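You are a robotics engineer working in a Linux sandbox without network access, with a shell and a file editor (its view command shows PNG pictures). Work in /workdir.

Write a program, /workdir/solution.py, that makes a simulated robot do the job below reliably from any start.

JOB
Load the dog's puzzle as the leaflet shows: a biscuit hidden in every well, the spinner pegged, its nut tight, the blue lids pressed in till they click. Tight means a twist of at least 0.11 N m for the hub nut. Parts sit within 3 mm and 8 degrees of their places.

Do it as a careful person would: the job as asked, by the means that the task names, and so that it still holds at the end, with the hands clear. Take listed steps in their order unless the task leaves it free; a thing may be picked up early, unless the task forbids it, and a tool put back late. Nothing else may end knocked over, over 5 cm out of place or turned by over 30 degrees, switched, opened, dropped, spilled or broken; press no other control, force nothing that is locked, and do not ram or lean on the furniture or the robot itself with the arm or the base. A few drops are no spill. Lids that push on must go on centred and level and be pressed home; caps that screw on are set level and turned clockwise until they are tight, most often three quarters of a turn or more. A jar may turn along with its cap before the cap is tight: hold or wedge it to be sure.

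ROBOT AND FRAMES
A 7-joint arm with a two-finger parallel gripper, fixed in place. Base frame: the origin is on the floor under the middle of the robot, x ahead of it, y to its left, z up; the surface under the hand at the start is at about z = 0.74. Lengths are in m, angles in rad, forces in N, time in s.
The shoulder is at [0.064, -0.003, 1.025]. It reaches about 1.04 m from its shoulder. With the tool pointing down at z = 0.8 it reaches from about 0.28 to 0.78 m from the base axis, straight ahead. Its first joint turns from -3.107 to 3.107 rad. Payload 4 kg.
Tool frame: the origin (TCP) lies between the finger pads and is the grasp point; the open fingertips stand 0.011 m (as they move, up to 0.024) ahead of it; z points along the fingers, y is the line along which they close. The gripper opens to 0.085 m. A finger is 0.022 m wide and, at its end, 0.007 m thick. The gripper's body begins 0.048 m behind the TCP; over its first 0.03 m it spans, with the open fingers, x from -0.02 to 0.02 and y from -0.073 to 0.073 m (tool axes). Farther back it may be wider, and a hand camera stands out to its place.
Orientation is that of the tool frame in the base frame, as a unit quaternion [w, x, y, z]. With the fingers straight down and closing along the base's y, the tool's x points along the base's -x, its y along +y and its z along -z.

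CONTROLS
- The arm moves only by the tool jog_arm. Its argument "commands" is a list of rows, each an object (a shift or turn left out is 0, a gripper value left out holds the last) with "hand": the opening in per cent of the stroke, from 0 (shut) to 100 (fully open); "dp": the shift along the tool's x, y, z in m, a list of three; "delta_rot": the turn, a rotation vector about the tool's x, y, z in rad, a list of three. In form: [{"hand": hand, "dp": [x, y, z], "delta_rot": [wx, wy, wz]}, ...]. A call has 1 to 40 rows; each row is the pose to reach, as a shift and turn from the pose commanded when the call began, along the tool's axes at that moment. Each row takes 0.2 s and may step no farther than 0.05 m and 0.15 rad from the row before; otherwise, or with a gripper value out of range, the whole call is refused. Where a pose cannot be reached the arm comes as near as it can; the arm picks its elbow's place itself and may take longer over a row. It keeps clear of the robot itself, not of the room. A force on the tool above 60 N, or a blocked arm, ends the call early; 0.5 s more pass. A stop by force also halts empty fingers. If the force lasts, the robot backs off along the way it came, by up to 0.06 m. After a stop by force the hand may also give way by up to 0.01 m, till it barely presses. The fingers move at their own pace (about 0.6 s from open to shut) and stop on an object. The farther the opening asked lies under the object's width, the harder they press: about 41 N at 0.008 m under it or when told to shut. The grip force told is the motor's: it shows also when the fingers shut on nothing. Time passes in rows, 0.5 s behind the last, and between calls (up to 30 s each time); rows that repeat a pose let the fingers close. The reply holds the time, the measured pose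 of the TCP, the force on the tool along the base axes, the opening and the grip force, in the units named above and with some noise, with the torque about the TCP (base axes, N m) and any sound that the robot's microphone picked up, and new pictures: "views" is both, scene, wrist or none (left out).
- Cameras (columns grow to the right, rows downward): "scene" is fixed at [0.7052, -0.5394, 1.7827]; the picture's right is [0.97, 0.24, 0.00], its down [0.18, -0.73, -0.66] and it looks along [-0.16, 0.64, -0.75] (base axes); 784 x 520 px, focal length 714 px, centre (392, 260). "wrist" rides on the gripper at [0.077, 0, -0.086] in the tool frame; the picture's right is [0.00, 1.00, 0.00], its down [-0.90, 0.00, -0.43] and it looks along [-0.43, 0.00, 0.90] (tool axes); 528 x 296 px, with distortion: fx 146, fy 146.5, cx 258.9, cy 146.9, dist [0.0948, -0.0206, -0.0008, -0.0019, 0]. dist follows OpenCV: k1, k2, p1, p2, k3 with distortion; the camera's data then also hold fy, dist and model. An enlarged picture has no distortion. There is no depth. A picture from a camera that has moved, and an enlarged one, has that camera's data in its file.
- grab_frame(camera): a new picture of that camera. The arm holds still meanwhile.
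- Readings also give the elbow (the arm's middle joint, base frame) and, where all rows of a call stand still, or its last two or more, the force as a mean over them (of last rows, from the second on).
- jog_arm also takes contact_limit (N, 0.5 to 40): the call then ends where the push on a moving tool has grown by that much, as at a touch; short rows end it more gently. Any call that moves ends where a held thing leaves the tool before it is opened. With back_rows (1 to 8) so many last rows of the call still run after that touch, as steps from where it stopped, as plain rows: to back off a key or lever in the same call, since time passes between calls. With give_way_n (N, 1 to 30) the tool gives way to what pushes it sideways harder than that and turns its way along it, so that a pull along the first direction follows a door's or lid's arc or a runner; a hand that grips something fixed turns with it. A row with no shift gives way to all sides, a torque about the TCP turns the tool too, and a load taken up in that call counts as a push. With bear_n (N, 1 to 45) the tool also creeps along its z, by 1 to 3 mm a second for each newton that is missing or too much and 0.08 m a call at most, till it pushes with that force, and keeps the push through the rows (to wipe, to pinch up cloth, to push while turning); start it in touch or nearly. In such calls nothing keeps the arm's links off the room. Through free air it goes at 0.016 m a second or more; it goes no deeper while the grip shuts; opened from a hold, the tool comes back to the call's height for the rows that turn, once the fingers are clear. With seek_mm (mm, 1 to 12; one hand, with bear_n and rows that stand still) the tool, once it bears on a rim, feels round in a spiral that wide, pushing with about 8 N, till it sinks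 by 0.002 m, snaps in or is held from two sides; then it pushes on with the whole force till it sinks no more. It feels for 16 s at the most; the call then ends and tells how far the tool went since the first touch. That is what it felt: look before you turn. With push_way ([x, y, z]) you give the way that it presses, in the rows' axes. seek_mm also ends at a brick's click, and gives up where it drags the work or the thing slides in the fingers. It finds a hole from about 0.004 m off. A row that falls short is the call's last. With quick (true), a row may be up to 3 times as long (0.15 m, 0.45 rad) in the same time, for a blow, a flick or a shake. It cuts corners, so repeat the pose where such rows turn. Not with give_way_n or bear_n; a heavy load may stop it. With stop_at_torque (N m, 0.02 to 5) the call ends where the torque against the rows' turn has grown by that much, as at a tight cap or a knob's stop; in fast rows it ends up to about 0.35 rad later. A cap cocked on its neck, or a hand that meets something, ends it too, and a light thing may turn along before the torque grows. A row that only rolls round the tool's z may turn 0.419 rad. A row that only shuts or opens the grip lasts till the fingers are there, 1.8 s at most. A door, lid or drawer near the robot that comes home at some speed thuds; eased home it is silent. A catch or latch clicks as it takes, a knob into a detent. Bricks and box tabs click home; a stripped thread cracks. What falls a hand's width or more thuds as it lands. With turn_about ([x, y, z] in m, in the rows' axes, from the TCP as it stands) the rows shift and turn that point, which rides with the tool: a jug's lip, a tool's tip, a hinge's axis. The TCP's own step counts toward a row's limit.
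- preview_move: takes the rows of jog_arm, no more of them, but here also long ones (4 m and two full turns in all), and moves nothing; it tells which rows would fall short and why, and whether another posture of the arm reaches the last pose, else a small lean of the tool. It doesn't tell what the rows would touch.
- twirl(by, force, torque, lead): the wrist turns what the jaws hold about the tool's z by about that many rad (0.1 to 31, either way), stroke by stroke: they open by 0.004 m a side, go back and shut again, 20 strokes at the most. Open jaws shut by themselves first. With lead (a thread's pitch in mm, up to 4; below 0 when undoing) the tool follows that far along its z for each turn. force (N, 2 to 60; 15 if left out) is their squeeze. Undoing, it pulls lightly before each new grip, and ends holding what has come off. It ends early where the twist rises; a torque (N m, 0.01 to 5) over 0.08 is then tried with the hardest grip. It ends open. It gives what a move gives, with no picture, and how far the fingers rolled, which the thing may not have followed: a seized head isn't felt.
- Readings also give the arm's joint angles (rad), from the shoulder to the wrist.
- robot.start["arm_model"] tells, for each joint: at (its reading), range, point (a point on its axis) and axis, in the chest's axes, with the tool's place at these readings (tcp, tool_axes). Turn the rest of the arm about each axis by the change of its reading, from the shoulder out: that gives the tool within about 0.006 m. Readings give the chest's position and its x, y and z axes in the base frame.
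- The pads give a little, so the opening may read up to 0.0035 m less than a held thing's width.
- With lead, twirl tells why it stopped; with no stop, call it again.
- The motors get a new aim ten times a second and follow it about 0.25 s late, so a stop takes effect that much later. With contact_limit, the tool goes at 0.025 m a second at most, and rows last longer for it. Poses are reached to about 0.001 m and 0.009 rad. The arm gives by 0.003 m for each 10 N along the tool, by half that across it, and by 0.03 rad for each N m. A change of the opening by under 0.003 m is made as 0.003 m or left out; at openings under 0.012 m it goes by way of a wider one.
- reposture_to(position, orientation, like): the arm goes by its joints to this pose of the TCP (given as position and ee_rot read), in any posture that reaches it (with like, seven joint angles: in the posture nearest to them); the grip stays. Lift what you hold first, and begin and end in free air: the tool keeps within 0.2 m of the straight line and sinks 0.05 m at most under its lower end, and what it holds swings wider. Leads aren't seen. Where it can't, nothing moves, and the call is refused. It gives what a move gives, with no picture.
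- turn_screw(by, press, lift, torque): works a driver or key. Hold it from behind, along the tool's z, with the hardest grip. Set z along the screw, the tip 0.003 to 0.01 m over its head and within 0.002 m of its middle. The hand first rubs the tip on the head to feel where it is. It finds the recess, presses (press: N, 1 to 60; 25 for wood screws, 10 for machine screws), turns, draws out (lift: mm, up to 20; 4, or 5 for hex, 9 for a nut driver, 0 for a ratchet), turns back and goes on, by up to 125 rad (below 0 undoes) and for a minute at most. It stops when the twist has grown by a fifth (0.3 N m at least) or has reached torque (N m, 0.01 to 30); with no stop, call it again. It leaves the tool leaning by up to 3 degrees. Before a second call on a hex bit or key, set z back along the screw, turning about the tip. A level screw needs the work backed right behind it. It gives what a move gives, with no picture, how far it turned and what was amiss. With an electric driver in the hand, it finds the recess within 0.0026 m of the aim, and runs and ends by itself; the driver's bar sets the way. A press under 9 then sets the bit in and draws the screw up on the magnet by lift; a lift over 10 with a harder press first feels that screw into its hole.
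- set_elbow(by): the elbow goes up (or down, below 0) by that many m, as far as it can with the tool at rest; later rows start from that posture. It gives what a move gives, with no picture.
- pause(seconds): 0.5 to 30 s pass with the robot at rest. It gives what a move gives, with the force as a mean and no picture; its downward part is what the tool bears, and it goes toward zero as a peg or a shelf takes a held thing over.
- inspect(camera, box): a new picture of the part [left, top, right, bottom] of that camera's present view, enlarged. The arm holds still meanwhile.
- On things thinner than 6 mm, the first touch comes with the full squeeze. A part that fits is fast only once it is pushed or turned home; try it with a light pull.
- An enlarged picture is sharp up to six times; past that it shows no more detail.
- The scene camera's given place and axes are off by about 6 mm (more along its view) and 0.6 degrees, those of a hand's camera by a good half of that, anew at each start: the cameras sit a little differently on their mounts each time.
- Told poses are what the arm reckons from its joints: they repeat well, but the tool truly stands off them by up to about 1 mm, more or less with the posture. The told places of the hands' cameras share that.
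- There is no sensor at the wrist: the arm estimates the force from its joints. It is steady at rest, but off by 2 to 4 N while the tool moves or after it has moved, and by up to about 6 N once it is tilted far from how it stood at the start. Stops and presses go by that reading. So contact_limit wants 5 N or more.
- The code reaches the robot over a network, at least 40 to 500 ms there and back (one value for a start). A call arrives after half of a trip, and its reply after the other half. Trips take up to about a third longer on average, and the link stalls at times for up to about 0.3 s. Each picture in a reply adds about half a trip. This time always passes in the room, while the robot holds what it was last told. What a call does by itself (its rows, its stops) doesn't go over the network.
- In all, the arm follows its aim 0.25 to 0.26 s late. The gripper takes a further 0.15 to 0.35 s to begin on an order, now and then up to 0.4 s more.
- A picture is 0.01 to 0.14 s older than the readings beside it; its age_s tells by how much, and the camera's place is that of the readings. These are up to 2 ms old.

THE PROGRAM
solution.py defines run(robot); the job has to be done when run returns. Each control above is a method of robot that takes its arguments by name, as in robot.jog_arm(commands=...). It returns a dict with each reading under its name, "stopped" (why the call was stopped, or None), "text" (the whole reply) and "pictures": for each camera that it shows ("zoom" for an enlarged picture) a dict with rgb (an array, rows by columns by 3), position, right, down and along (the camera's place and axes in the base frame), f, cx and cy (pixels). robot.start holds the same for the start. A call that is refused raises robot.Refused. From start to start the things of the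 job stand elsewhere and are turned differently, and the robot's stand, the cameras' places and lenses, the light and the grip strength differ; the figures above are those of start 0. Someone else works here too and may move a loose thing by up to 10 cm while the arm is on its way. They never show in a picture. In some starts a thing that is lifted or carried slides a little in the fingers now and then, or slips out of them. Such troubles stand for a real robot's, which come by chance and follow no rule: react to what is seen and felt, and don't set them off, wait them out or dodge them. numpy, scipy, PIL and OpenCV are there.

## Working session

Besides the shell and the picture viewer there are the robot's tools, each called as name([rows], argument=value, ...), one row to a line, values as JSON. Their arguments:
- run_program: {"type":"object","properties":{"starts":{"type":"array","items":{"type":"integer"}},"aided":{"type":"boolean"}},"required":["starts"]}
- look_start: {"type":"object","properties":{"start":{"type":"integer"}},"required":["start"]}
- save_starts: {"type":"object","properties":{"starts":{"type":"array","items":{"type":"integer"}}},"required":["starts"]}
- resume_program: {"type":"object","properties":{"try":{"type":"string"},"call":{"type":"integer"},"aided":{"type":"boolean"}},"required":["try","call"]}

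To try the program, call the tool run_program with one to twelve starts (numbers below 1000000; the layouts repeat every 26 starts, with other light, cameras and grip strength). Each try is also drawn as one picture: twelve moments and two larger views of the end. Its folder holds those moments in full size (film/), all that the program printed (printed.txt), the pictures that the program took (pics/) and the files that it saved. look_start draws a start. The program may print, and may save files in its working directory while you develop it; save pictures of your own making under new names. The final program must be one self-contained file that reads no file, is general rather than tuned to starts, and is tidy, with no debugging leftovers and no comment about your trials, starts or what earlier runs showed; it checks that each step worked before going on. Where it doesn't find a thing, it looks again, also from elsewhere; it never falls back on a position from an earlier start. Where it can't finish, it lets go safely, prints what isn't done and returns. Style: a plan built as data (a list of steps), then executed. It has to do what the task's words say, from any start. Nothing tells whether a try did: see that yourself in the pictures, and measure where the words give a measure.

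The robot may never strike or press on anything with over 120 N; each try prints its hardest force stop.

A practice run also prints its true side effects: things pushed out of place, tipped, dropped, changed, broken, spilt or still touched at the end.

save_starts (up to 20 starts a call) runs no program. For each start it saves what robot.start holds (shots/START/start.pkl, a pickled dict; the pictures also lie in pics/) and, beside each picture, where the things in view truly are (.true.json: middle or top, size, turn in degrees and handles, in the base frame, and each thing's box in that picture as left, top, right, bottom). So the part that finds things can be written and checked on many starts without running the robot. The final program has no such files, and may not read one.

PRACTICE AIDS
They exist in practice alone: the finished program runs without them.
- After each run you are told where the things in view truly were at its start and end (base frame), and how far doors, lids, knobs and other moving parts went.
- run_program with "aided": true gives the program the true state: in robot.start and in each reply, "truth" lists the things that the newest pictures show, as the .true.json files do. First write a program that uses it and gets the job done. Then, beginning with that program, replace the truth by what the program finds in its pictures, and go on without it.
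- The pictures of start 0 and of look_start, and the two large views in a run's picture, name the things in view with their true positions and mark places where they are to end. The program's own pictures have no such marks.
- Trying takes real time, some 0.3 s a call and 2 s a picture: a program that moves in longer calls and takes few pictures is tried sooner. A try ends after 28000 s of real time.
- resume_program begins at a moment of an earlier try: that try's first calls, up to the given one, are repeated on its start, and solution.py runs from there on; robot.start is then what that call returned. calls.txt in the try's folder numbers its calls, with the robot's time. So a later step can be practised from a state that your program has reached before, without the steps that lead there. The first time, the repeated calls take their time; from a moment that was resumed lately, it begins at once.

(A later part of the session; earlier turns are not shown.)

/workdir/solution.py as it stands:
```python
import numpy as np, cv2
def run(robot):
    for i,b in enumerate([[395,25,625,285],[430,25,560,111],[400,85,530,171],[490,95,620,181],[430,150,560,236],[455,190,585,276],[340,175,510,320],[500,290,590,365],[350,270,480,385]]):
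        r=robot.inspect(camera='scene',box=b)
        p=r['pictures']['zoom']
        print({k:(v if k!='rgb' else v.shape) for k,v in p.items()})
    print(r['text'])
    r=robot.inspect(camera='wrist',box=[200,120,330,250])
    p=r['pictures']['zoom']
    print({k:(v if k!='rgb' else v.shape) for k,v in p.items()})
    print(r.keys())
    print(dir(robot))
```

View /workdir/pics/z1.png

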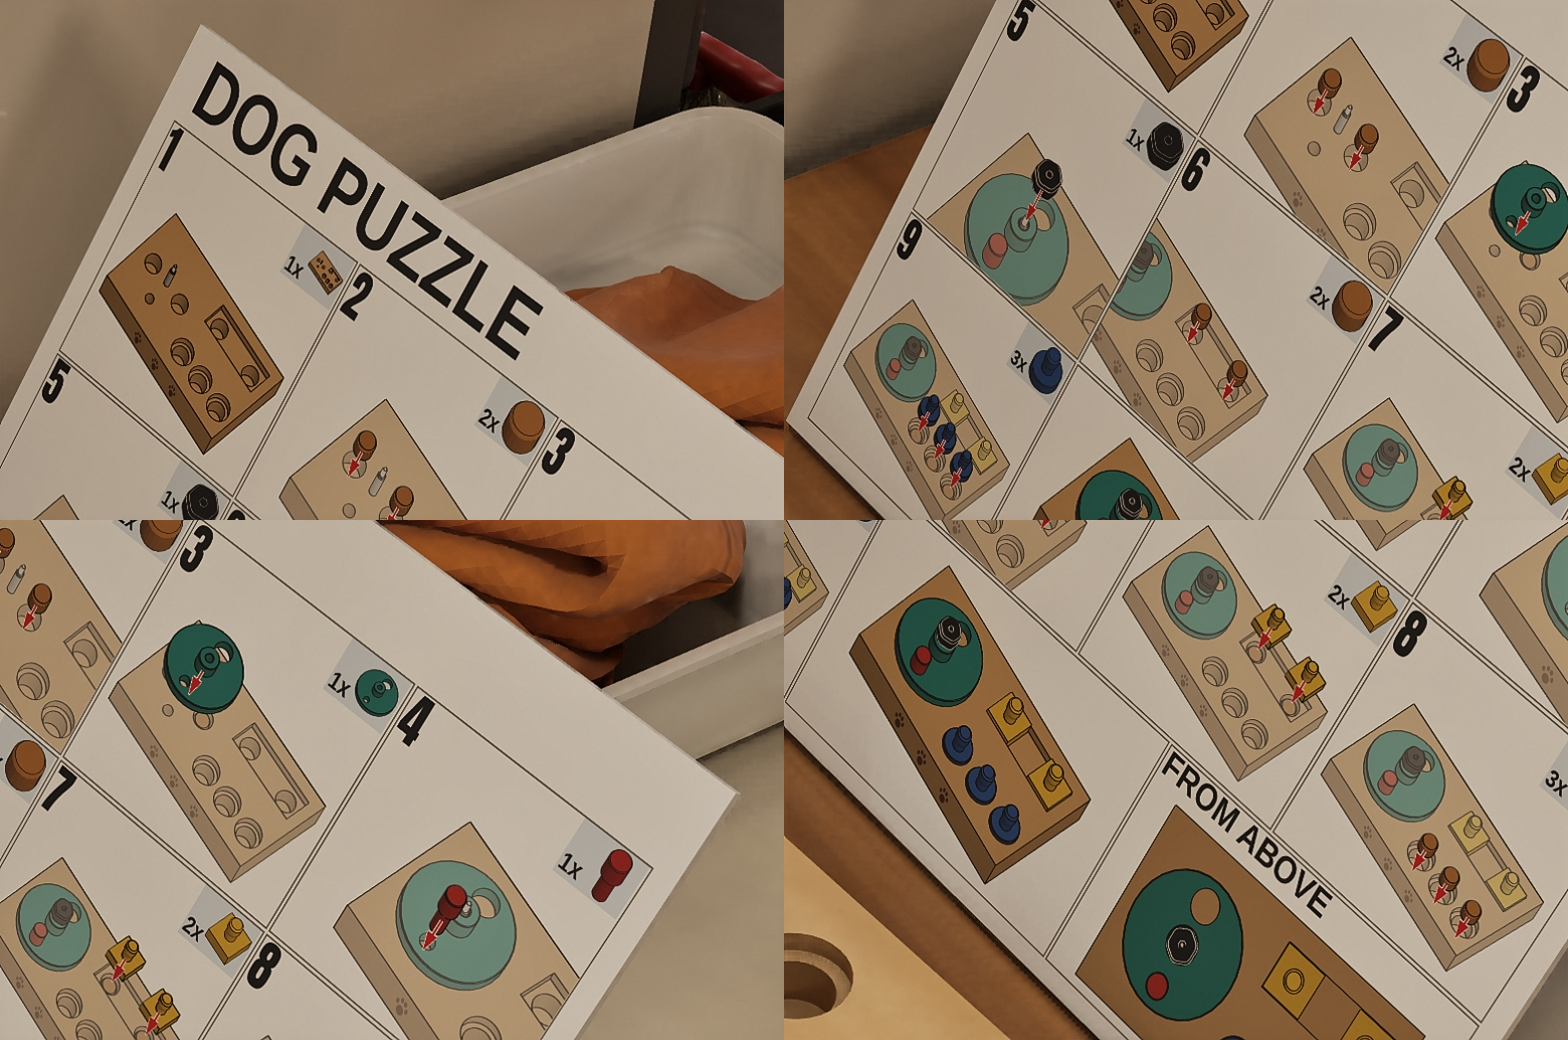

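View /workdir/pics/z2.png

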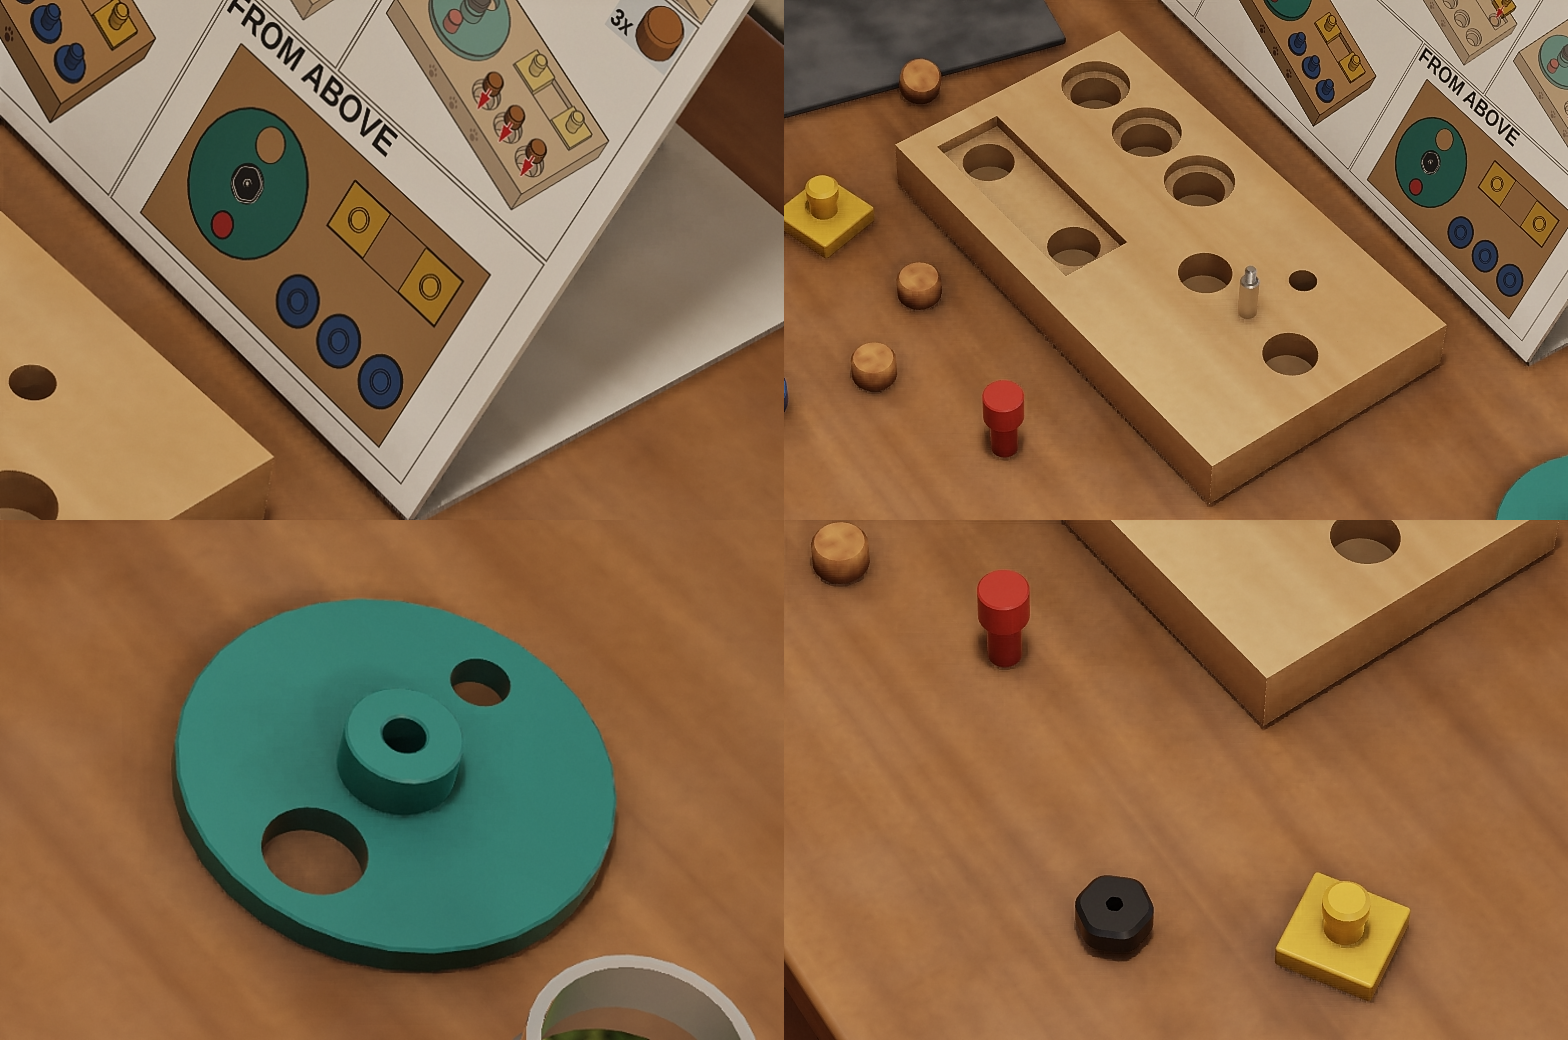

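```bash
cd /workdir; cat > tab.py <<'E'
import json,pickle,numpy as np
from collections import Counter
for i in range(26):
    s=pickle.load(open(f'shots/{i}/start.pkl','rb'))
    T={}
    for c in ('scene','wrist'):
        for t in json.load(open(f'shots/{i}/pics/000_{c}.true.json'))['things']:
            T[(t['name'],tuple(t['centre']))]=t
    T=list(T.values())
    b=[t for t in T if 'board' in t['name']][0]
    c=Counter(t['name'] for t in T)
    R=[np.hypot(*t['centre'][:2]) for t in T]
    A=[np.degrees(np.arctan2(t['centre'][1],t['centre'][0])) for t in T]
    print(i,b['centre'],b['yaw'],b['foot_top_z'],len(T),'r %.2f %.2f'%(min(R),max(R)),'a %.0f %.0f'%(min(A),max(A)),'tilts',[t['tilt'] for t in T if t['tilt']],'tcp',s['position'],'sh',s['chest position'][2], 'f',s['pictures']['scene']['f'],s['pictures']['wrist']['f'])
    S={(t['name'],tuple(t['size'])) for t in T}
    if i==0: S0=S
    if S-S0: print('   ',S-S0)
E
python3 tab.py
```

```text
0 [0.543, 0.39, 0.774] 140.0 [0.74, 0.809] 16 r 0.43 0.84 a 0 68 tilts [21] tcp [0.2776, 0.3667, 1.0722] sh 1.0247 f 714.3 146.0
1 [0.612, 0.21, 0.774] -91.0 [0.74, 0.809] 16 r 0.40 0.90 a -9 52 tilts [] tcp [0.4503, 0.3301, 1.0423] sh 1.0249 f 714.3 146.0
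2 [0.611, 0.322, 0.774] -38.0 [0.74, 0.809] 16 r 0.43 0.89 a -7 60 tilts [29] tcp [0.4644, -0.1698, 1.047] sh 1.025 f 567.4 146.0
3 [0.628, 0.444, 0.774] -39.0 [0.74, 0.809] 16 r 0.53 0.90 a 7 68 tilts [] tcp [0.4585, 0.0363, 1.0434] sh 1.0247 f 619.9 146.0
4 [0.591, 0.298, 0.774] -46.0 [0.74, 0.809] 16 r 0.42 0.83 a 3 64 tilts [31] tcp [0.5421, -0.0499, 1.008] sh 1.0247 f 714.3 146.0
5 [0.512, 0.332, 0.774] -51.0 [0.74, 0.809] 16 r 0.40 0.86 a -11 66 tilts [] tcp [0.5296, -0.1212, 1.0058] sh 1.0249 f 608.5 146.0
6 [0.591, 0.384, 0.774] -40.0 [0.74, 0.809] 16 r 0.47 0.84 a 12 61 tilts [22] tcp [0.0816, 0.367, 0.9999] sh 1.0247 f 635.0 146.0
7 [0.657, 0.093, 0.774] -82.0 [0.74, 0.809] 16 r 0.47 0.83 a -18 44 tilts [] tcp [0.5329, -0.1068, 0.9918] sh 1.0249 f 619.4 146.0
8 [0.461, 0.363, 0.774] -41.0 [0.74, 0.809] 16 r 0.36 0.74 a -1 84 tilts [30] tcp [0.278, 0.322, 1.0364] sh 1.0248 f 625.1 146.0
9 [0.689, 0.138, 0.774] -87.0 [0.74, 0.809] 16 r 0.49 0.91 a -19 46 tilts [31, 28] tcp [0.4359, -0.1468, 1.0659] sh 1.0249 f 714.3 146.0
10 [0.504, 0.271, 0.774] -43.0 [0.74, 0.809] 16 r 0.38 0.80 a -4 69 tilts [90] tcp [0.2261, 0.4007, 1.0596] sh 1.0249 f 714.3 146.0
11 [0.254, -0.597, 0.774] -131.0 [0.74, 0.809] 16 r 0.38 0.79 a -94 -27 tilts [39, 20] tcp [0.3817, -0.2158, 1.0014] sh 1.0246 f 651.0 146.0
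12 [0.552, 0.481, 0.774] -45.0 [0.74, 0.809] 16 r 0.52 0.87 a 8 75 tilts [23] tcp [0.4181, 0.1901, 1.089] sh 1.0248 f 600.3 146.0
13 [0.54, 0.289, 0.774] -46.0 [0.74, 0.809] 16 r 0.38 0.78 a -5 62 tilts [24] tcp [0.4061, 0.1059, 1.0978] sh 1.0247 f 635.4 146.0
14 [0.595, 0.348, 0.774] -45.0 [0.74, 0.809] 16 r 0.44 0.79 a -2 69 tilts [] tcp [0.4296, 0.1642, 1.0707] sh 1.0248 f 511.5 146.0
15 [0.496, 0.377, 0.774] -46.0 [0.74, 0.809] 16 r 0.36 0.73 a 5 80 tilts [] tcp [0.3823, 0.2559, 1.0814] sh 1.0249 f 622.3 146.0
16 [0.534, 0.32, 0.774] 131.0 [0.74, 0.809] 16 r 0.37 0.75 a -7 70 tilts [] tcp [0.4486, -0.1007, 1.0337] sh 1.0247 f 580.7 146.0
17 [0.516, 0.375, 0.774] -45.0 [0.74, 0.809] 16 r 0.41 0.78 a 6 67 tilts [] tcp [0.288, 0.3587, 0.9903] sh 1.0249 f 565.0 146.0
18 [0.557, 0.357, 0.774] 145.0 [0.74, 0.809] 16 r 0.43 0.73 a -3 63 tilts [] tcp [0.4471, 0.1075, 1.0988] sh 1.0249 f 607.4 146.0
19 [0.621, 0.38, 0.774] -49.0 [0.74, 0.809] 16 r 0.48 0.91 a 1 61 tilts [21] tcp [0.4594, -0.0258, 1.0495] sh 1.0251 f 624.8 146.0
20 [0.658, -0.137, 0.774] -88.0 [0.74, 0.809] 16 r 0.42 0.82 a -48 20 tilts [] tcp [0.5151, 0.0308, 1.0355] sh 1.0248 f 574.5 146.0
21 [0.634, -0.081, 0.774] -94.0 [0.74, 0.809] 16 r 0.42 0.84 a -40 26 tilts [] tcp [0.4631, 0.0344, 1.0747] sh 1.0249 f 687.5 146.0
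22 [0.615, 0.245, 0.774] -46.0 [0.74, 0.809] 16 r 0.40 0.81 a -6 55 tilts [] tcp [0.436, 0.227, 1.0765] sh 1.0247 f 714.3 146.0
23 [0.55, 0.442, 0.774] -38.0 [0.74, 0.809] 16 r 0.47 0.84 a 8 68 tilts [] tcp [0.1475, 0.4348, 0.9948] sh 1.0248 f 611.1 146.0
24 [0.534, 0.404, 0.774] -39.0 [0.74, 0.809] 16 r 0.44 0.74 a 1 74 tilts [11, 24] tcp [0.2967, 0.339, 1.0373] sh 1.0248 f 592.9 146.0
25 [0.47, 0.502, 0.774] -48.0 [0.74, 0.809] 16 r 0.52 0.93 a 18 83 tilts [22] tcp [0.456, 0.0597, 1.0585] sh 1.0247 f 603.6 146.0
```

```bash
cd /workdir; python3 -c "
import pickle,numpy as np
from scipy.spatial.transform import Rotation as R
np.set_printoptions(precision=4,suppress=True,linewidth=200)
for i in range(26):
    s=pickle.load(open(f'shots/{i}/start.pkl','rb'))
    q=s['ee_rot']; M=R.from_quat([q[1],q[2],q[3],q[0]]).as_matrix()
    w=s['pictures']['wrist']
    print(i,M.T@(w['position']-s['position']),M.T@w['along'],M.T@w['right'],w['rgb'].shape,w['f'],w['cx'],w['cy'],w['dist'],s['pictures']['scene']['position'],s['joint angles'])
"
```

```text
0 [ 0.0758  0.0002 -0.0874] [-0.4307  0.001   0.9025] [ 0.0012  1.     -0.0006] (296, 528, 3) 146.0 258.9 146.9 [ 0.0948 -0.0206 -0.0008 -0.0019  0.    ] [ 0.7052 -0.5394  1.7827] [0.97, 0.281, -0.084, 1.443, 0.024, 1.417, 2.084]
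1 [ 0.0765 -0.001  -0.0877] [-0.4299 -0.0003  0.9029] [0.0008 1.     0.0006] (296, 528, 3) 146.0 258.9 146.9 [ 0.0948 -0.0206 -0.0008 -0.0019  0.    ] [ 0.0768 -0.6368  1.7179] [0.641, 0.497, -0.105, 1.213, 0.052, 1.431, 2.405]
2 [ 0.0763  0.001  -0.088 ] [-0.431   0.0009  0.9024] [-0.001   1.     -0.0015] (296, 528, 3) 146.0 258.9 146.9 [ 0.0948 -0.0206 -0.0008 -0.0019  0.    ] [ 0.6166 -0.3935  1.5265] [0.148, 0.374, 0.801, 1.492, -0.271, 1.389, -2.475]
3 [ 0.0759 -0.0006 -0.0876] [-0.4313  0.0002  0.9022] [-0.0011  1.     -0.0007] (296, 528, 3) 146.0 258.9 146.9 [ 0.0948 -0.0206 -0.0008 -0.0019  0.    ] [ 0.7727 -0.1378  1.6463] [-0.668, 0.428, -1.11, 1.576, 0.387, 1.379, 2.662]
4 [ 0.076   0.0004 -0.0872] [-0.4291 -0.0001  0.9033] [0.0013 1.     0.0006] (296, 528, 3) 146.0 258.9 146.9 [ 0.0948 -0.0206 -0.0008 -0.0019  0.    ] [ 0.8503 -1.0529  1.8231] [0.372, 0.518, 0.784, 1.421, -0.367, 1.353, -2.717]
5 [ 0.0768  0.0013 -0.0876] [-0.4287 -0.0014  0.9034] [-0.0005  1.      0.0012] (296, 528, 3) 146.0 258.9 146.9 [ 0.0948 -0.0206 -0.0008 -0.0019  0.    ] [ 0.9006 -0.4189  1.4979] [0.213, 0.517, 0.764, 1.424, -0.358, 1.344, -2.576]
6 [ 0.0757  0.0013 -0.0878] [-0.4292  0.0003  0.9032] [-0.0006  1.     -0.0006] (296, 528, 3) 146.0 258.9 146.9 [ 0.0948 -0.0206 -0.0008 -0.0019  0.    ] [ 0.8482 -0.329   1.5184] [1.518, 0.194, 0.012, 1.796, -0.003, 1.152, 1.637]
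7 [ 0.0764 -0.0014 -0.088 ] [-0.4309  0.0002  0.9024] [-0.0005  1.     -0.0004] (296, 528, 3) 146.0 258.9 146.9 [ 0.0948 -0.0206 -0.0008 -0.0019  0.    ] [0.408  0.3596 1.7343] [0.246, 0.529, 0.766, 1.456, -0.37, 1.306, -2.594]
8 [ 0.0761  0.001  -0.0874] [-0.4322 -0.0009  0.9018] [-0.0013  1.      0.0004] (296, 528, 3) 146.0 258.9 146.9 [ 0.0948 -0.0206 -0.0008 -0.0019  0.    ] [ 0.4608 -0.4651  1.4272] [0.899, 0.213, -0.091, 1.649, 0.021, 1.279, 2.147]
9 [ 0.0784  0.0002 -0.088 ] [-0.4288 -0.0001  0.9034] [-0.0011  1.     -0.0004] (296, 528, 3) 146.0 258.9 146.9 [ 0.0948 -0.0206 -0.0008 -0.0019  0.    ] [ 0.1956 -0.708   1.7664] [-0.059, 0.23, 0.407, 1.545, -0.093, 1.384, -2.669]
10 [ 0.0754 -0.0007 -0.0879] [-0.4295  0.0017  0.9031] [ 0.0016  1.     -0.0012] (296, 528, 3) 146.0 258.9 146.9 [ 0.0948 -0.0206 -0.0008 -0.0019  0.    ] [ 0.3588 -0.5602  1.3814] [1.152, 0.3, -0.031, 1.454, 0.01, 1.386, 1.958]
11 [ 0.0768 -0.0012 -0.0872] [-0.4297 -0.0005  0.903 ] [0.001  1.     0.0011] (296, 528, 3) 146.0 258.9 146.9 [ 0.0948 -0.0206 -0.0008 -0.0019  0.    ] [-0.5232 -0.7097  1.352 ] [-0.234, 0.243, 0.452, 1.751, -0.113, 1.175, -2.424]
12 [ 0.076  -0.0003 -0.0872] [-0.4286 -0.0001  0.9034] [-0.0001  1.      0.    ] (296, 528, 3) 146.0 258.9 146.9 [ 0.0948 -0.0206 -0.0008 -0.0019  0.    ] [ 0.5323 -0.358   1.4073] [0.073, 0.269, -0.553, 1.449, 0.14, 1.466, 2.519]
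13 [ 0.0784 -0.0002 -0.0879] [-0.4309  0.0005  0.9023] [ 0.0002  1.     -0.0004] (296, 528, 3) 146.0 258.9 146.9 [ 0.0948 -0.0206 -0.0008 -0.0019  0.    ] [ 0.6648 -0.4644  1.4956] [-0.672, 0.37, -1.363, 1.539, 0.363, 1.525, 2.449]
14 [ 0.0753 -0.0008 -0.0868] [-0.4308  0.0007  0.9025] [-0.0008  1.     -0.0012] (296, 528, 3) 146.0 258.9 146.9 [ 0.0948 -0.0206 -0.0008 -0.0019  0.    ] [ 0.8284 -0.2775  1.5017] [-0.005, 0.274, -0.56, 1.503, 0.147, 1.407, 2.58]
15 [ 0.0753  0.     -0.0877] [-0.4312 -0.0013  0.9022] [0.     1.     0.0015] (296, 528, 3) 146.0 258.9 146.9 [ 0.0948 -0.0206 -0.0008 -0.0019  0.    ] [ 0.689  -0.2554  1.536 ] [0.436, 0.258, -0.309, 1.459, 0.079, 1.436, 2.395]
16 [ 0.0764  0.0008 -0.0873] [-0.4299  0.0011  0.9028] [ 0.0003  1.     -0.0011] (296, 528, 3) 146.0 258.9 146.9 [ 0.0948 -0.0206 -0.0008 -0.0019  0.    ] [ 0.7626 -0.1924  1.6033] [0.258, 0.267, 0.672, 1.639, -0.171, 1.295, -2.7]
17 [ 0.0779  0.0012 -0.0879] [-0.4303  0.0011  0.9027] [-0.0015  1.     -0.002 ] (296, 528, 3) 146.0 258.9 146.9 [ 0.0948 -0.0206 -0.0008 -0.0019  0.    ] [ 0.5916 -0.3336  1.4651] [0.972, 0.33, -0.04, 1.644, 0.014, 1.168, 2.126]
18 [ 0.0756  0.0007 -0.0875] [-0.4303  0.0007  0.9027] [0.0015 1.     0.    ] (296, 528, 3) 146.0 258.9 146.9 [ 0.0948 -0.0206 -0.0008 -0.0019  0.    ] [ 0.4537 -0.4415  1.5039] [-0.466, 0.382, -1.087, 1.424, 0.337, 1.536, 2.538]
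19 [ 0.0762 -0.0013 -0.088 ] [-0.4297  0.0014  0.903 ] [-0.0001  1.     -0.0016] (296, 528, 3) 146.0 258.9 146.9 [ 0.0948 -0.0206 -0.0008 -0.0019  0.    ] [ 0.8634 -0.3828  1.4324] [2.155, -0.789, 1.396, 1.614, 0.778, 1.662, 2.402]
20 [ 0.0767  0.001  -0.0872] [-0.4299  0.0014  0.9029] [-0.0006  1.     -0.0018] (296, 528, 3) 146.0 258.9 146.9 [ 0.0948 -0.0206 -0.0008 -0.0019  0.    ] [ 0.098  -0.737   1.4511] [-0.592, 0.616, -1.169, 1.414, 0.564, 1.475, 2.581]
21 [ 0.0777  0.0012 -0.0879] [-0.4298 -0.0007  0.9029] [-0.0007  1.      0.0004] (296, 528, 3) 146.0 258.9 146.9 [ 0.0948 -0.0206 -0.0008 -0.0019  0.    ] [ 0.1162 -0.7738  1.4364] [-0.679, 0.433, -1.154, 1.48, 0.396, 1.484, 2.665]
22 [ 0.0763 -0.0008 -0.0874] [-0.4316 -0.0008  0.902 ] [0.0009 1.     0.0012] (296, 528, 3) 146.0 258.9 146.9 [ 0.0948 -0.0206 -0.0008 -0.0019  0.    ] [ 0.6291 -0.5958  1.8977] [0.265, 0.337, -0.4, 1.381, 0.129, 1.45, 2.482]
23 [ 0.0763  0.0018 -0.0873] [-0.4292 -0.0007  0.9032] [0.0014 1.     0.0015] (296, 528, 3) 146.0 258.9 146.9 [ 0.0948 -0.0206 -0.0008 -0.0019  0.    ] [ 0.6652 -0.1643  1.6003] [1.37, 0.367, 0.0, 1.573, 0.0, 1.203, 1.77]
24 [ 0.0783 -0.0002 -0.0875] [-0.4292  0.0003  0.9032] [ 0.0003  1.     -0.0002] (296, 528, 3) 146.0 258.9 146.9 [ 0.0948 -0.0206 -0.0008 -0.0019  0.    ] [ 0.5085 -0.41    1.4347] [0.946, 0.265, -0.017, 1.578, 0.007, 1.297, 2.175]
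25 [ 0.0759 -0.0007 -0.0874] [-0.429  -0.0004  0.9033] [0.001  1.     0.0009] (296, 528, 3) 146.0 258.9 146.9 [ 0.0948 -0.0206 -0.0008 -0.0019  0.    ] [0.2053 0.3448 1.846 ] [-0.613, 0.417, -1.117, 1.538, 0.377, 1.422, 2.615]
```

```bash
cd /workdir; cat > tab2.py <<'E'
import json,pickle,numpy as np,cv2
for i in range(26):
    s=pickle.load(open(f'shots/{i}/start.pkl','rb'))
    T={}
    for c in ('scene','wrist'):
        for t in json.load(open(f'shots/{i}/pics/000_{c}.true.json'))['things']:
            T[(t['name'],tuple(t['centre']))]=t
    T=list(T.values())
    out=[]
    for n in ['dog puzzle board','dog biscuit','spinner lid','lock peg','hub nut','square slider','pop lid']:
        out.append(n.split()[-1][:5]+' '+' '.join('%.0f'%(100*v) for v in sorted([np.hypot(t['centre'][0]-0.06,t['centre'][1]) for t in T if t['name']==n])))
    P=np.array([t['centre'][:2] for t in T if 'board' not in t['name']]); r=np.array([t['size'][0]/2 for t in T if 'board' not in t['name']])
    D=np.linalg.norm(P[:,None]-P[None],axis=2)-r[:,None]-r[None]+np.eye(len(P))
    b=[t for t in T if 'board' in t['name']][0]
    a=np.radians(b['yaw']); Q=(P-b['centre'][:2])@np.array([[np.cos(a),-np.sin(a)],[np.sin(a),np.cos(a)]])
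    db=np.linalg.norm(np.maximum(abs(Q)-[0.14,0.078],0),axis=1)-r
    print(i,' | '.join(out),'gap %.0f board %.0f'%(D.min()*1000,db.min()*1000))
E
python3 tab2.py
python3 - <<'E'
import pickle,numpy as np,cv2,json
ims=[]
for i in [0,1,2,3,7,8,10,11,12,19,23,25]:
    s=pickle.load(open(f'/workdir/shots/{i}/start.pkl','rb'))
    c=s['pictures']['scene']
    b=json.load(open(f'/workdir/shots/{i}/pics/000_scene.true.json'))['things'][0]['centre']
    xs=np.arange(520)*0.0025; 
    X,Y=np.meshgrid(b[0]+0.55-xs[:400]-0.1,b[1]+0.65-xs,indexing='ij')
    P=np.stack([X,Y,np.full_like(X,0.74)],-1)-c['position']
    z=P@c['along']; u=c['cx']+c['f']*(P@c['right'])/z; v=c['cy']+c['f']*(P@c['down'])/z
    m=cv2.remap(c['rgb'][...,::-1].copy(),u.astype('f4'),v.astype('f4'),cv2.INTER_LINEAR)
    cv2.putText(m,str(i),(5,25),0,0.9,(0,255,255),2)
    ims.append(m)
cv2.imwrite('/workdir/pics/top.png',np.vstack([np.hstack(ims[r*3:r*3+3]) for r in range(4)]))
E
```

```text
0 board 62 | biscu 44 45 45 50 54 59 71 | lid 78 | peg 50 | nut 52 | slide 48 61 | lid 39 41 52 gap 29 board 24
1 board 59 | biscu 41 50 52 60 74 83 86 | lid 55 | peg 35 | nut 69 | slide 35 36 | lid 45 48 58 gap 46 board 28
2 board 64 | biscu 39 40 48 51 53 56 57 | lid 83 | peg 45 | nut 54 | slide 61 68 | lid 43 47 64 gap 29 board 53
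3 board 72 | biscu 53 54 58 58 70 82 83 | lid 85 | peg 49 | nut 48 | slide 60 63 | lid 55 55 67 gap 26 board 52
4 board 61 | biscu 38 44 45 53 57 71 72 | lid 77 | peg 52 | nut 44 | slide 54 65 | lid 40 41 50 gap 23 board 28
5 board 56 | biscu 37 38 42 53 64 70 76 | lid 80 | peg 57 | nut 72 | slide 61 65 | lid 35 45 46 gap 39 board 38
6 board 66 | biscu 42 50 50 57 69 70 76 | lid 78 | peg 48 | nut 59 | slide 50 53 | lid 43 44 50 gap 28 board 44
7 board 60 | biscu 45 51 54 63 65 75 78 | lid 68 | peg 45 | nut 48 | slide 42 42 | lid 42 50 75 gap 32 board 34
8 board 54 | biscu 37 38 42 47 48 66 67 | lid 68 | peg 45 | nut 32 | slide 48 50 | lid 32 42 42 gap 33 board 40
9 board 64 | biscu 63 68 69 77 79 81 86 | lid 70 | peg 45 | nut 61 | slide 50 52 | lid 43 44 55 gap 27 board 32
10 board 52 | biscu 34 40 49 54 57 66 66 | lid 74 | peg 52 | nut 41 | slide 39 62 | lid 35 54 59 gap 41 board 30
11 board 63 | biscu 34 37 37 42 43 45 59 | lid 79 | peg 58 | nut 50 | slide 50 62 | lid 41 56 69 gap 26 board 38
12 board 69 | biscu 48 51 54 59 59 68 77 | lid 68 | peg 51 | nut 57 | slide 55 61 | lid 50 53 82 gap 30 board 20
13 board 56 | biscu 33 45 48 51 59 63 67 | lid 72 | peg 39 | nut 62 | slide 59 66 | lid 35 39 44 gap 31 board 25
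14 board 64 | biscu 39 43 52 57 65 65 75 | lid 72 | peg 64 | nut 53 | slide 55 68 | lid 40 57 61 gap 27 board 38
15 board 58 | biscu 32 34 42 50 54 61 69 | lid 67 | peg 55 | nut 44 | slide 39 49 | lid 38 46 56 gap 43 board 32
16 board 57 | biscu 37 39 44 45 47 52 61 | lid 70 | peg 38 | nut 56 | slide 56 60 | lid 32 38 47 gap 26 board 35
17 board 59 | biscu 37 38 56 60 64 68 70 | lid 72 | peg 48 | nut 51 | slide 51 58 | lid 43 44 61 gap 25 board 25
18 board 61 | biscu 38 40 43 44 55 56 58 | lid 66 | peg 57 | nut 62 | slide 52 67 | lid 41 44 52 gap 21 board 36
19 board 68 | biscu 43 51 51 58 62 71 81 | lid 85 | peg 78 | nut 62 | slide 48 63 | lid 46 49 56 gap 37 board 37
20 board 61 | biscu 36 41 42 49 64 69 71 | lid 77 | peg 55 | nut 70 | slide 58 63 | lid 44 45 61 gap 34 board 38
21 board 58 | biscu 38 44 45 46 49 63 78 | lid 61 | peg 67 | nut 55 | slide 45 74 | lid 36 44 69 gap 38 board 39
22 board 61 | biscu 35 41 44 46 52 62 68 | lid 75 | peg 64 | nut 51 | slide 61 71 | lid 38 43 56 gap 26 board 28
23 board 66 | biscu 42 49 49 53 53 68 78 | lid 70 | peg 53 | nut 63 | slide 49 49 | lid 44 52 78 gap 23 board 38
24 board 62 | biscu 48 49 50 57 62 68 69 | lid 68 | peg 65 | nut 44 | slide 56 60 | lid 39 40 52 gap 21 board 28
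25 board 65 | biscu 56 61 62 71 78 83 91 | lid 76 | peg 47 | nut 59 | slide 49 54 | lid 51 52 60 gap 26 board 37
```

View /workdir/pics/top.png

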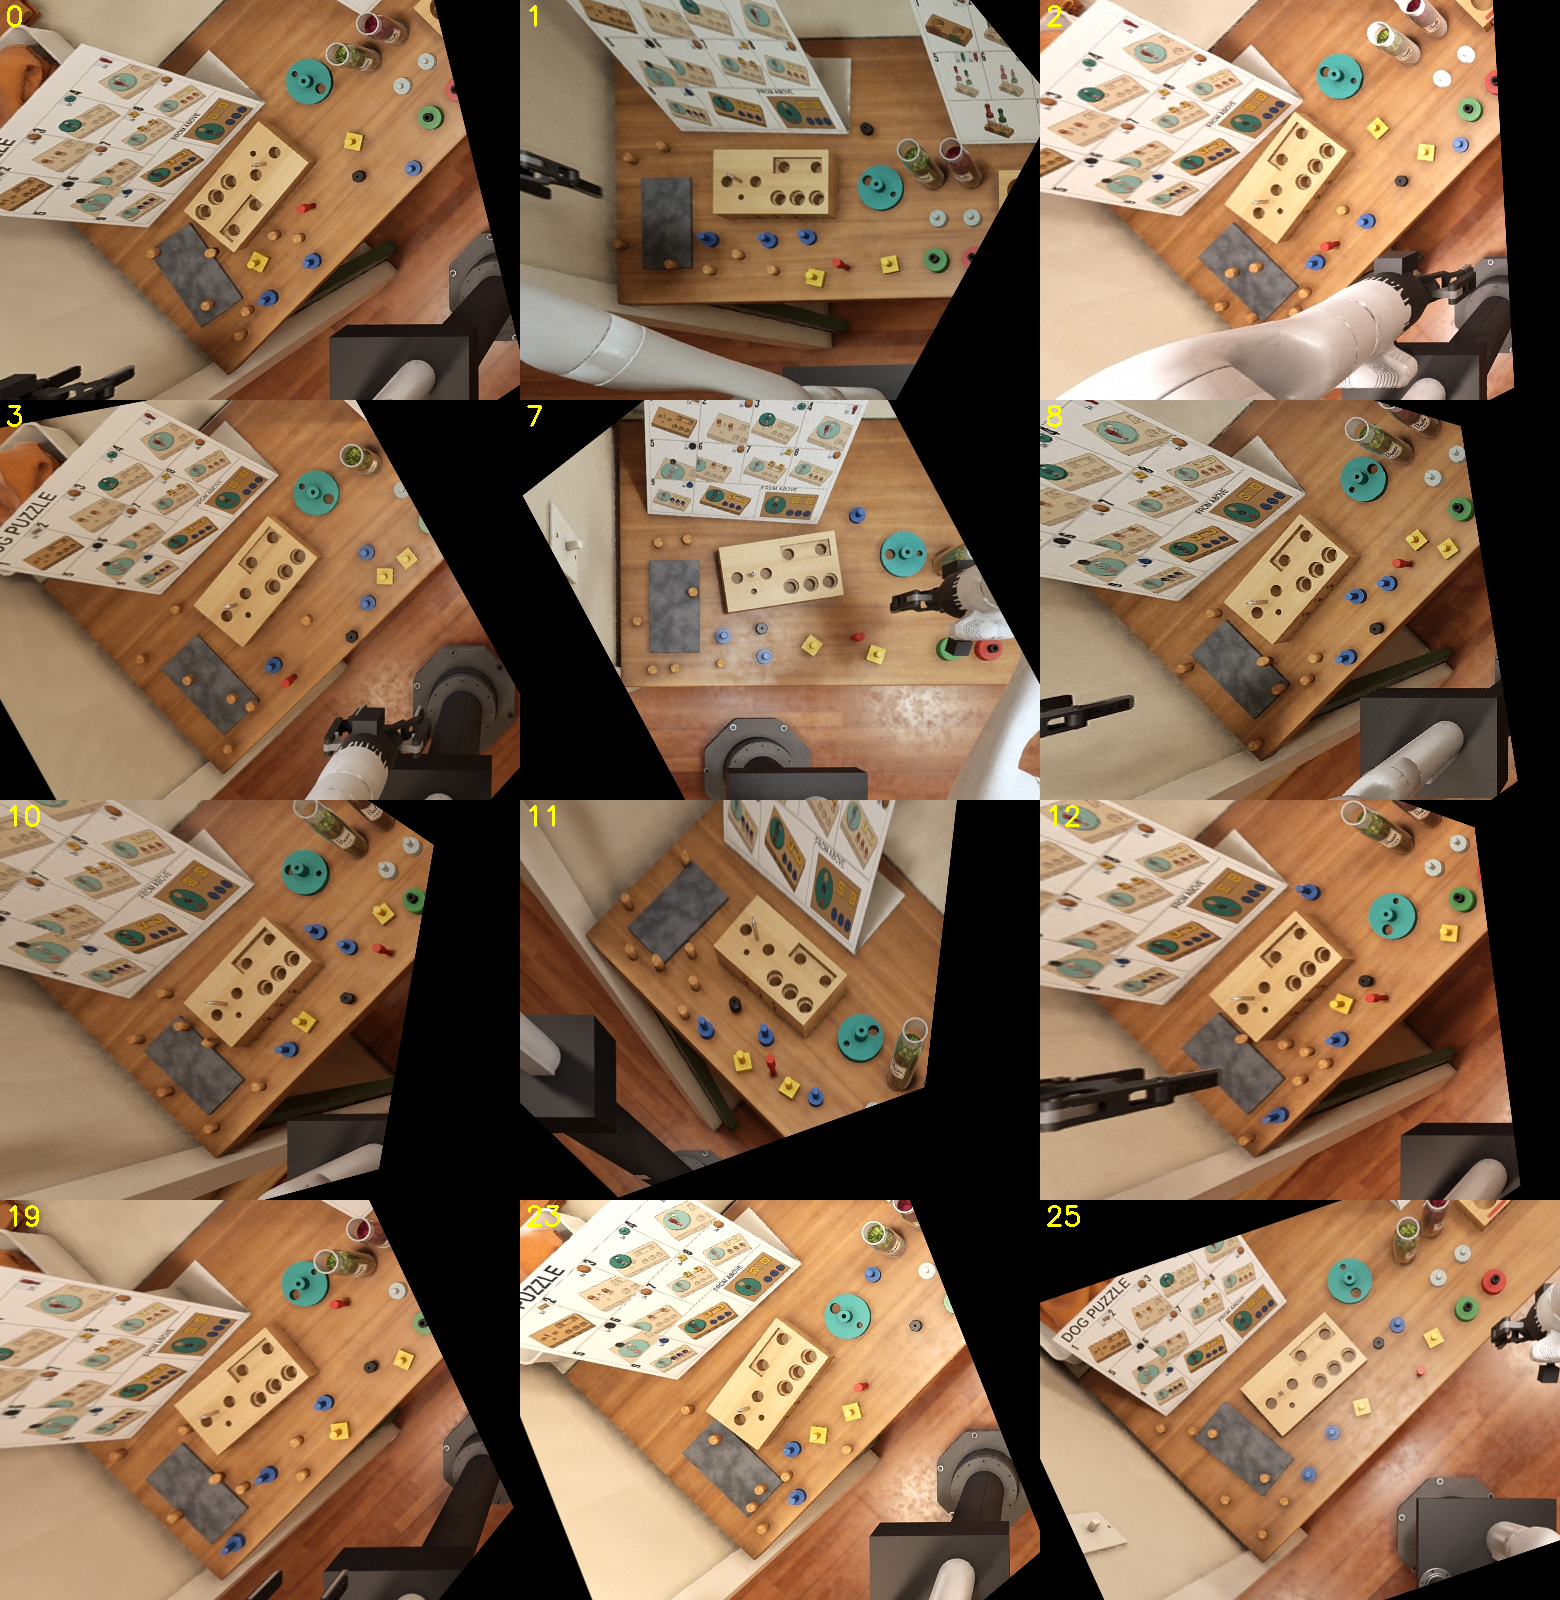

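```bash
mkdir -p /workdir/dev; cd /workdir; cat > dev/explib.py <<'E'
import numpy as np, cv2, pickle
from scipy.spatial.transform import Rotation as Rot
np.set_printoptions(precision=4,suppress=True,linewidth=200)
def quat_matrix(q): return Rot.from_quat([q[1],q[2],q[3],q[0]]).as_matrix()
def rz(a): return Rot.from_rotvec([0,0,a]).as_matrix()
def ry(a): return Rot.from_rotvec([0,a,0]).as_matrix()
def down(yaw,lean=0.0):
    c,s=np.cos(yaw),np.sin(yaw)
    return np.array([[c,s,0],[s,-c,0],[0,0,-1.0]])@ry(lean)
class Arm:
    def __init__(s,robot):
        s.robot=robot; s.log=[]; s.take(robot.start); s.wrist=robot.start['pictures'].get('wrist')
    def take(s,r):
        s.r=r; s.p=np.array(r['position']); s.R=quat_matrix(r['ee_rot']); s.q=np.array(r['joint angles']); return r
    def rows(s,p,R,step=0.04,turn=0.13,hand=None):
        dp=s.R.T@(np.array(p)-s.p); w=Rot.from_matrix(s.R.T@R).as_rotvec()
        n=int(max(1,np.ceil(np.linalg.norm(dp)/step),np.ceil(np.linalg.norm(w)/turn)))
        rows=[{'dp':(dp*k/n).tolist(),'delta_rot':(w*k/n).tolist()} for k in range(1,n+1)]
        if hand is not None:
            for r in rows: r['hand']=hand
        return rows
    def go(s,p,R,step=0.04,hand=None,say=True,**k):
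        r=s.take(s.robot.jog_arm(commands=s.rows(p,R,step,hand=hand),**k))
        if say: print('go t',r['time_s'],'err',(s.p-p)*1000,Rot.from_matrix(R.T@s.R).as_rotvec(),'q',s.q,'F',r['force'],'gap',r['finger_gap'],r['gripper_force'],r['stopped'])
        return r
    def hand(s,h):
        r=s.take(s.robot.jog_arm(commands=[{'hand':h}]))
        print('hand',h,r['time_s'],r['finger_gap'],r['gripper_force'],r['force'])
        return r
    def zoom_wrist(s,P,z,tag=''):
        w=s.wrist
        c=s.R.T@(np.array(P)-s.p)-np.array([0.077,0,-0.086])
        c=np.array([c[1],c@[-0.903,0,-0.43],c@[-0.43,0,0.903]])
        uv=cv2.projectPoints(c[None],np.zeros(3),np.zeros(3),np.array([[146,0,258.9],[0,146.5,146.9],[0,0,1]]),np.array([0.0948,-0.0206,-0.0008,-0.0019,0]))[0].ravel()
        hw,hh=264/z,148/z
        u=np.clip(uv[0],hw,528-hw); v=np.clip(uv[1],hh,296-hh)
        r=s.robot.inspect(camera='wrist',box=[int(u-hw),int(v-hh),int(u+hw),int(v+hh)])
        s.log.append(dict(tag=tag,cam='wrist',p=s.p,R=s.R,q=s.q,gap=s.r['finger_gap'],pic=r['pictures']['zoom'],truth=r.get('truth')))
        return r['pictures']['zoom']
    def zoom_scene(s,P,z,tag=''):
        c=s.robot.start['pictures']['scene']; d=np.array(P)-c['position']
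        u=c['cx']+c['f']*(d@c['right'])/(d@c['along']); v=c['cy']+c['f']*(d@c['down'])/(d@c['along'])
        hw,hh=392/z,260/z
        u=np.clip(u,hw,784-hw); v=np.clip(v,hh,520-hh)
        r=s.robot.inspect(camera='scene',box=[int(u-hw),int(v-hh),int(u+hw),int(v+hh)])
        s.log.append(dict(tag=tag,cam='scene',p=s.p,R=s.R,q=s.q,gap=s.r['finger_gap'],pic=r['pictures']['zoom'],truth=r.get('truth')))
    def frame(s,cam,tag=''):
        r=s.robot.grab_frame(camera=cam)
        s.log.append(dict(tag=tag,cam=cam,p=s.p,R=s.R,q=s.q,gap=s.r['finger_gap'],pic=r['pictures'][cam],truth=r.get('truth')))
    def save(s): pickle.dump(s.log,open('log.pkl','wb'))
E
cat dev/explib.py > solution.py; cat >> solution.py <<'E'
def run(robot):
    a=Arm(robot)
    T=robot.start['truth']
    print(type(T), T[0] if isinstance(T,list) else T.keys())
    B=np.array([0.543,0.39,0.77])
    print(robot.preview_move(commands=a.rows([0.9,0.3,0.8],down(np.pi),step=1.0))['text'])
    a.go([0.45,0.28,1.0],down(np.radians(200)))
    print(a.r['text'])
    a.go([0.45,0.28,1.0],down(np.radians(200)))
    a.frame('wrist')
    for yaw in (200,250,300,350,40,90,130):
        R=down(np.radians(yaw))
        a.go([0.46,0.28,0.92],R)
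        a.go([0.46,0.28,0.92],R)
        a.zoom_scene(a.p+[0,0,0.08],2.6,'grip%d'%yaw)
        a.zoom_wrist(B,1.5,'board')
        a.zoom_wrist(B+[0.05,-0.04,0],3,'board')
        a.zoom_wrist(B-[0.05,-0.04,0],3,'board')
    for h in (70,40,25,0):
        a.hand(h)
        a.zoom_scene(a.p+[0,0,0.03],5,'hand%d'%h)
        a.zoom_wrist(a.p,2,'hand%d'%h)
    a.save()
E
```

```text
(no output)
```

run_program(starts=[0], aided=true)

```text
start 0: the program ran to its end; ended at 30 s after 58 calls; force stops 0; side effects: none; picture: runs/005_start0/film.png
truly, at the start (base frame, m): dog puzzle board middle [0.543, 0.39, 0.774], turned 140.0 degrees; dog biscuit middle [0.174, 0.429, 0.747], turned 36.0 degrees; dog biscuit middle [0.412, 0.284, 0.747], turned 138.0 degrees; dog biscuit middle [0.378, 0.496, 0.751], turned -134.0 degrees; dog biscuit middle [0.234, 0.412, 0.747], turned 149.0 degrees; dog biscuit middle [0.251, 0.503, 0.753], turned 18.0 degrees; dog biscuit middle [0.379, 0.635, 0.753], turned 10.0 degrees; dog biscuit middle [0.42, 0.345, 0.747], turned -129.0 degrees; spinner lid middle [0.797, 0.258, 0.752], turned 150.0 degrees; lock peg middle [0.49, 0.253, 0.761], turned -168.0 degrees; square slider middle [0.354, 0.384, 0.755], turned -117.0 degrees; square slider middle [0.649, 0.148, 0.755], turned 168.0 degrees; hub nut middle [0.563, 0.134, 0.748], turned -145.0 degrees; pop lid middle [0.354, 0.252, 0.755], turned -84.0 degrees; pop lid middle [0.264, 0.36, 0.755], turned 42.0 degrees; pop lid middle [0.582, 0.002, 0.755], turned -130.0 degrees
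truly, at the end (base frame, m): dog puzzle board middle [0.543, 0.39, 0.774], turned 140.0 degrees; dog biscuit middle [0.412, 0.284, 0.747], turned 138.0 degrees; dog biscuit middle [0.251, 0.503, 0.753], turned 18.0 degrees; dog biscuit middle [0.42, 0.345, 0.747], turned -129.0 degrees; spinner lid middle [0.797, 0.258, 0.752], turned 150.0 degrees; lock peg middle [0.49, 0.253, 0.761], turned -168.0 degrees; square slider middle [0.354, 0.384, 0.755], turned -117.0 degrees; square slider middle [0.649, 0.148, 0.755], turned 168.0 degrees; hub nut middle [0.563, 0.134, 0.748], turned -145.0 degrees; pop lid middle [0.354, 0.252, 0.755], turned -84.0 degrees; pop lid middle [0.264, 0.36, 0.755], turned 42.0 degrees; pop lid middle [0.582, 0.002, 0.755], turned -130.0 degrees; serving slate middle [0.321, 0.543, 0.743], turned -55.0 degrees; leaflet middle [0.659, 0.583, 0.873], turned -44.0 degrees; green jar lid middle [0.707, -0.043, 0.754], turned 45.0 degrees; bean jar middle [0.849, 0.113, 0.797], turned -45.0 degrees
6.283, -1.047]
chest position: [-0.0001, -0.0002, 1.0247]
chest axes: [[1.0, 0.0, 0.0], [0.0, 1.0, 0.0], [0.0, 0.0, 1.0]]
go t 4.1 err [ 1.  -0.2 -0.8] [-0.0016 -0.0023 -0.0006] q [ 0.585  0.447 -0.051  1.435  0.021  1.258  2.855] F [2.1, -0.8, 0.4] gap 0.0852 0.1 None
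go t 5.2 err [0.1 0.  0.8] [ 0.0052  0.005  -0.0026] q [ 0.569  0.545 -0.065  1.543  0.042  1.063  2.848] F [0.8, -1.1, 1.1] gap 0.0852 0.1 None
go t 5.9 err [-0.2 -0.6 -1. ] [-0.0013 -0.0043  0.0073] q [ 0.564  0.538 -0.065  1.56   0.037  1.04   2.845] F [-1.0, -3.1, 1.1] gap 0.0852 0.1 None
go t 8.5 err [0.1 0.2 0.5] [ 0.0016  0.0011 -0.0064] q [-0.026  0.899 -1.26   1.525  0.869  1.361  3.058] F [-1.1, 0.2, -0.2] gap 0.0852 0.1 None
go t 9.2 err [0.  0.4 0.5] [0.0016 0.0011 0.0019] q [-0.024  0.897 -1.257  1.525  0.866  1.358  3.051] F [-1.1, -1.0, -0.4] gap 0.0852 0.1 None
go t 11.4 err [-2.1 -0.3 -0.7] [-0.0045  0.0003  0.5434] q [ 0.047  1.457 -2.049  1.532  1.457  2.051  3.058] F [-0.4, -0.8, 0.6] gap 0.0852 0.0 None
go t 12.1 err [-3.1 -0.1 -0.9] [0.0055 0.0015 0.5349] q [ 0.045  1.456 -2.047  1.546  1.459  2.047  3.058] F [-1.5, -1.3, -1.7] gap 0.0852 0.0 None
go t 13.3 err [-4.3 -0.3 -1.1] [0.0047 0.004  1.4076] q [ 0.045  1.456 -2.047  1.55   1.457  2.047  3.054] F [0.8, -1.3, -0.9] gap 0.0852 0.2 None
go t 14.1 err [-4.2 -0.3 -1.1] [0.0047 0.0039 1.3977] q [ 0.045  1.456 -2.047  1.548  1.457  2.047  3.063] F [-0.1, -1.1, -1.5] gap 0.0852 0.0 None
go t 15.3 err [-5.5  0.5 -0.9] [0.003  0.0064 2.2703] q [ 0.047  1.454 -2.047  1.552  1.456  2.046  3.058] F [0.7, -0.7, -0.1] gap 0.0852 0.1 None
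go t 16.1 err [-6.4  0.2 -0.9] [0.003  0.0064 2.2633] q [ 0.045  1.454 -2.047  1.555  1.454  2.046  3.063] F [0.0, -0.4, 0.8] gap 0.0852 0.0 None
go t 17.3 err [-8.  -0.1 -1.6] [0.0022 0.0199 3.126 ] q [ 0.044  1.456 -2.047  1.571  1.456  2.042  3.061] F [-0.9, -3.5, 0.8] gap 0.0852 0.0 None
go t 18.0 err [-9.2 -0.6 -1.4] [0.0044 0.0221 3.126 ] q [ 0.044  1.454 -2.047  1.574  1.454  2.042  3.058] F [-0.2, -1.9, 0.6] gap 0.0852 0.1 None
go t 22.9 err [ 0.1  0.7 -0.2] [-0.0008 -0.0018 -0.0035] q [-0.052  1.019 -1.442  1.525  1.012  1.485  0.86 ] F [-0.1, -1.3, 0.5] gap 0.0852 0.1 None
go t 23.7 err [ 0.4 -0.3 -0.2] [-0.0008 -0.0018 -0.0017] q [-0.056  1.019 -1.442  1.527  1.012  1.485  0.86 ] F [-1.2, -1.1, 0.0] gap 0.0852 0.0 None
hand 70 25.5 0.0592 0.1 [-0.4, -0.5, -0.1]
hand 40 26.9 0.034 0.2 [-0.3, -0.5, -0.1]
hand 25 28.1 0.0212 0.2 [-0.3, -0.5, 0.1]
hand 0 29.5 0.0 30.8 [-0.3, -0.3, 0.0]
```

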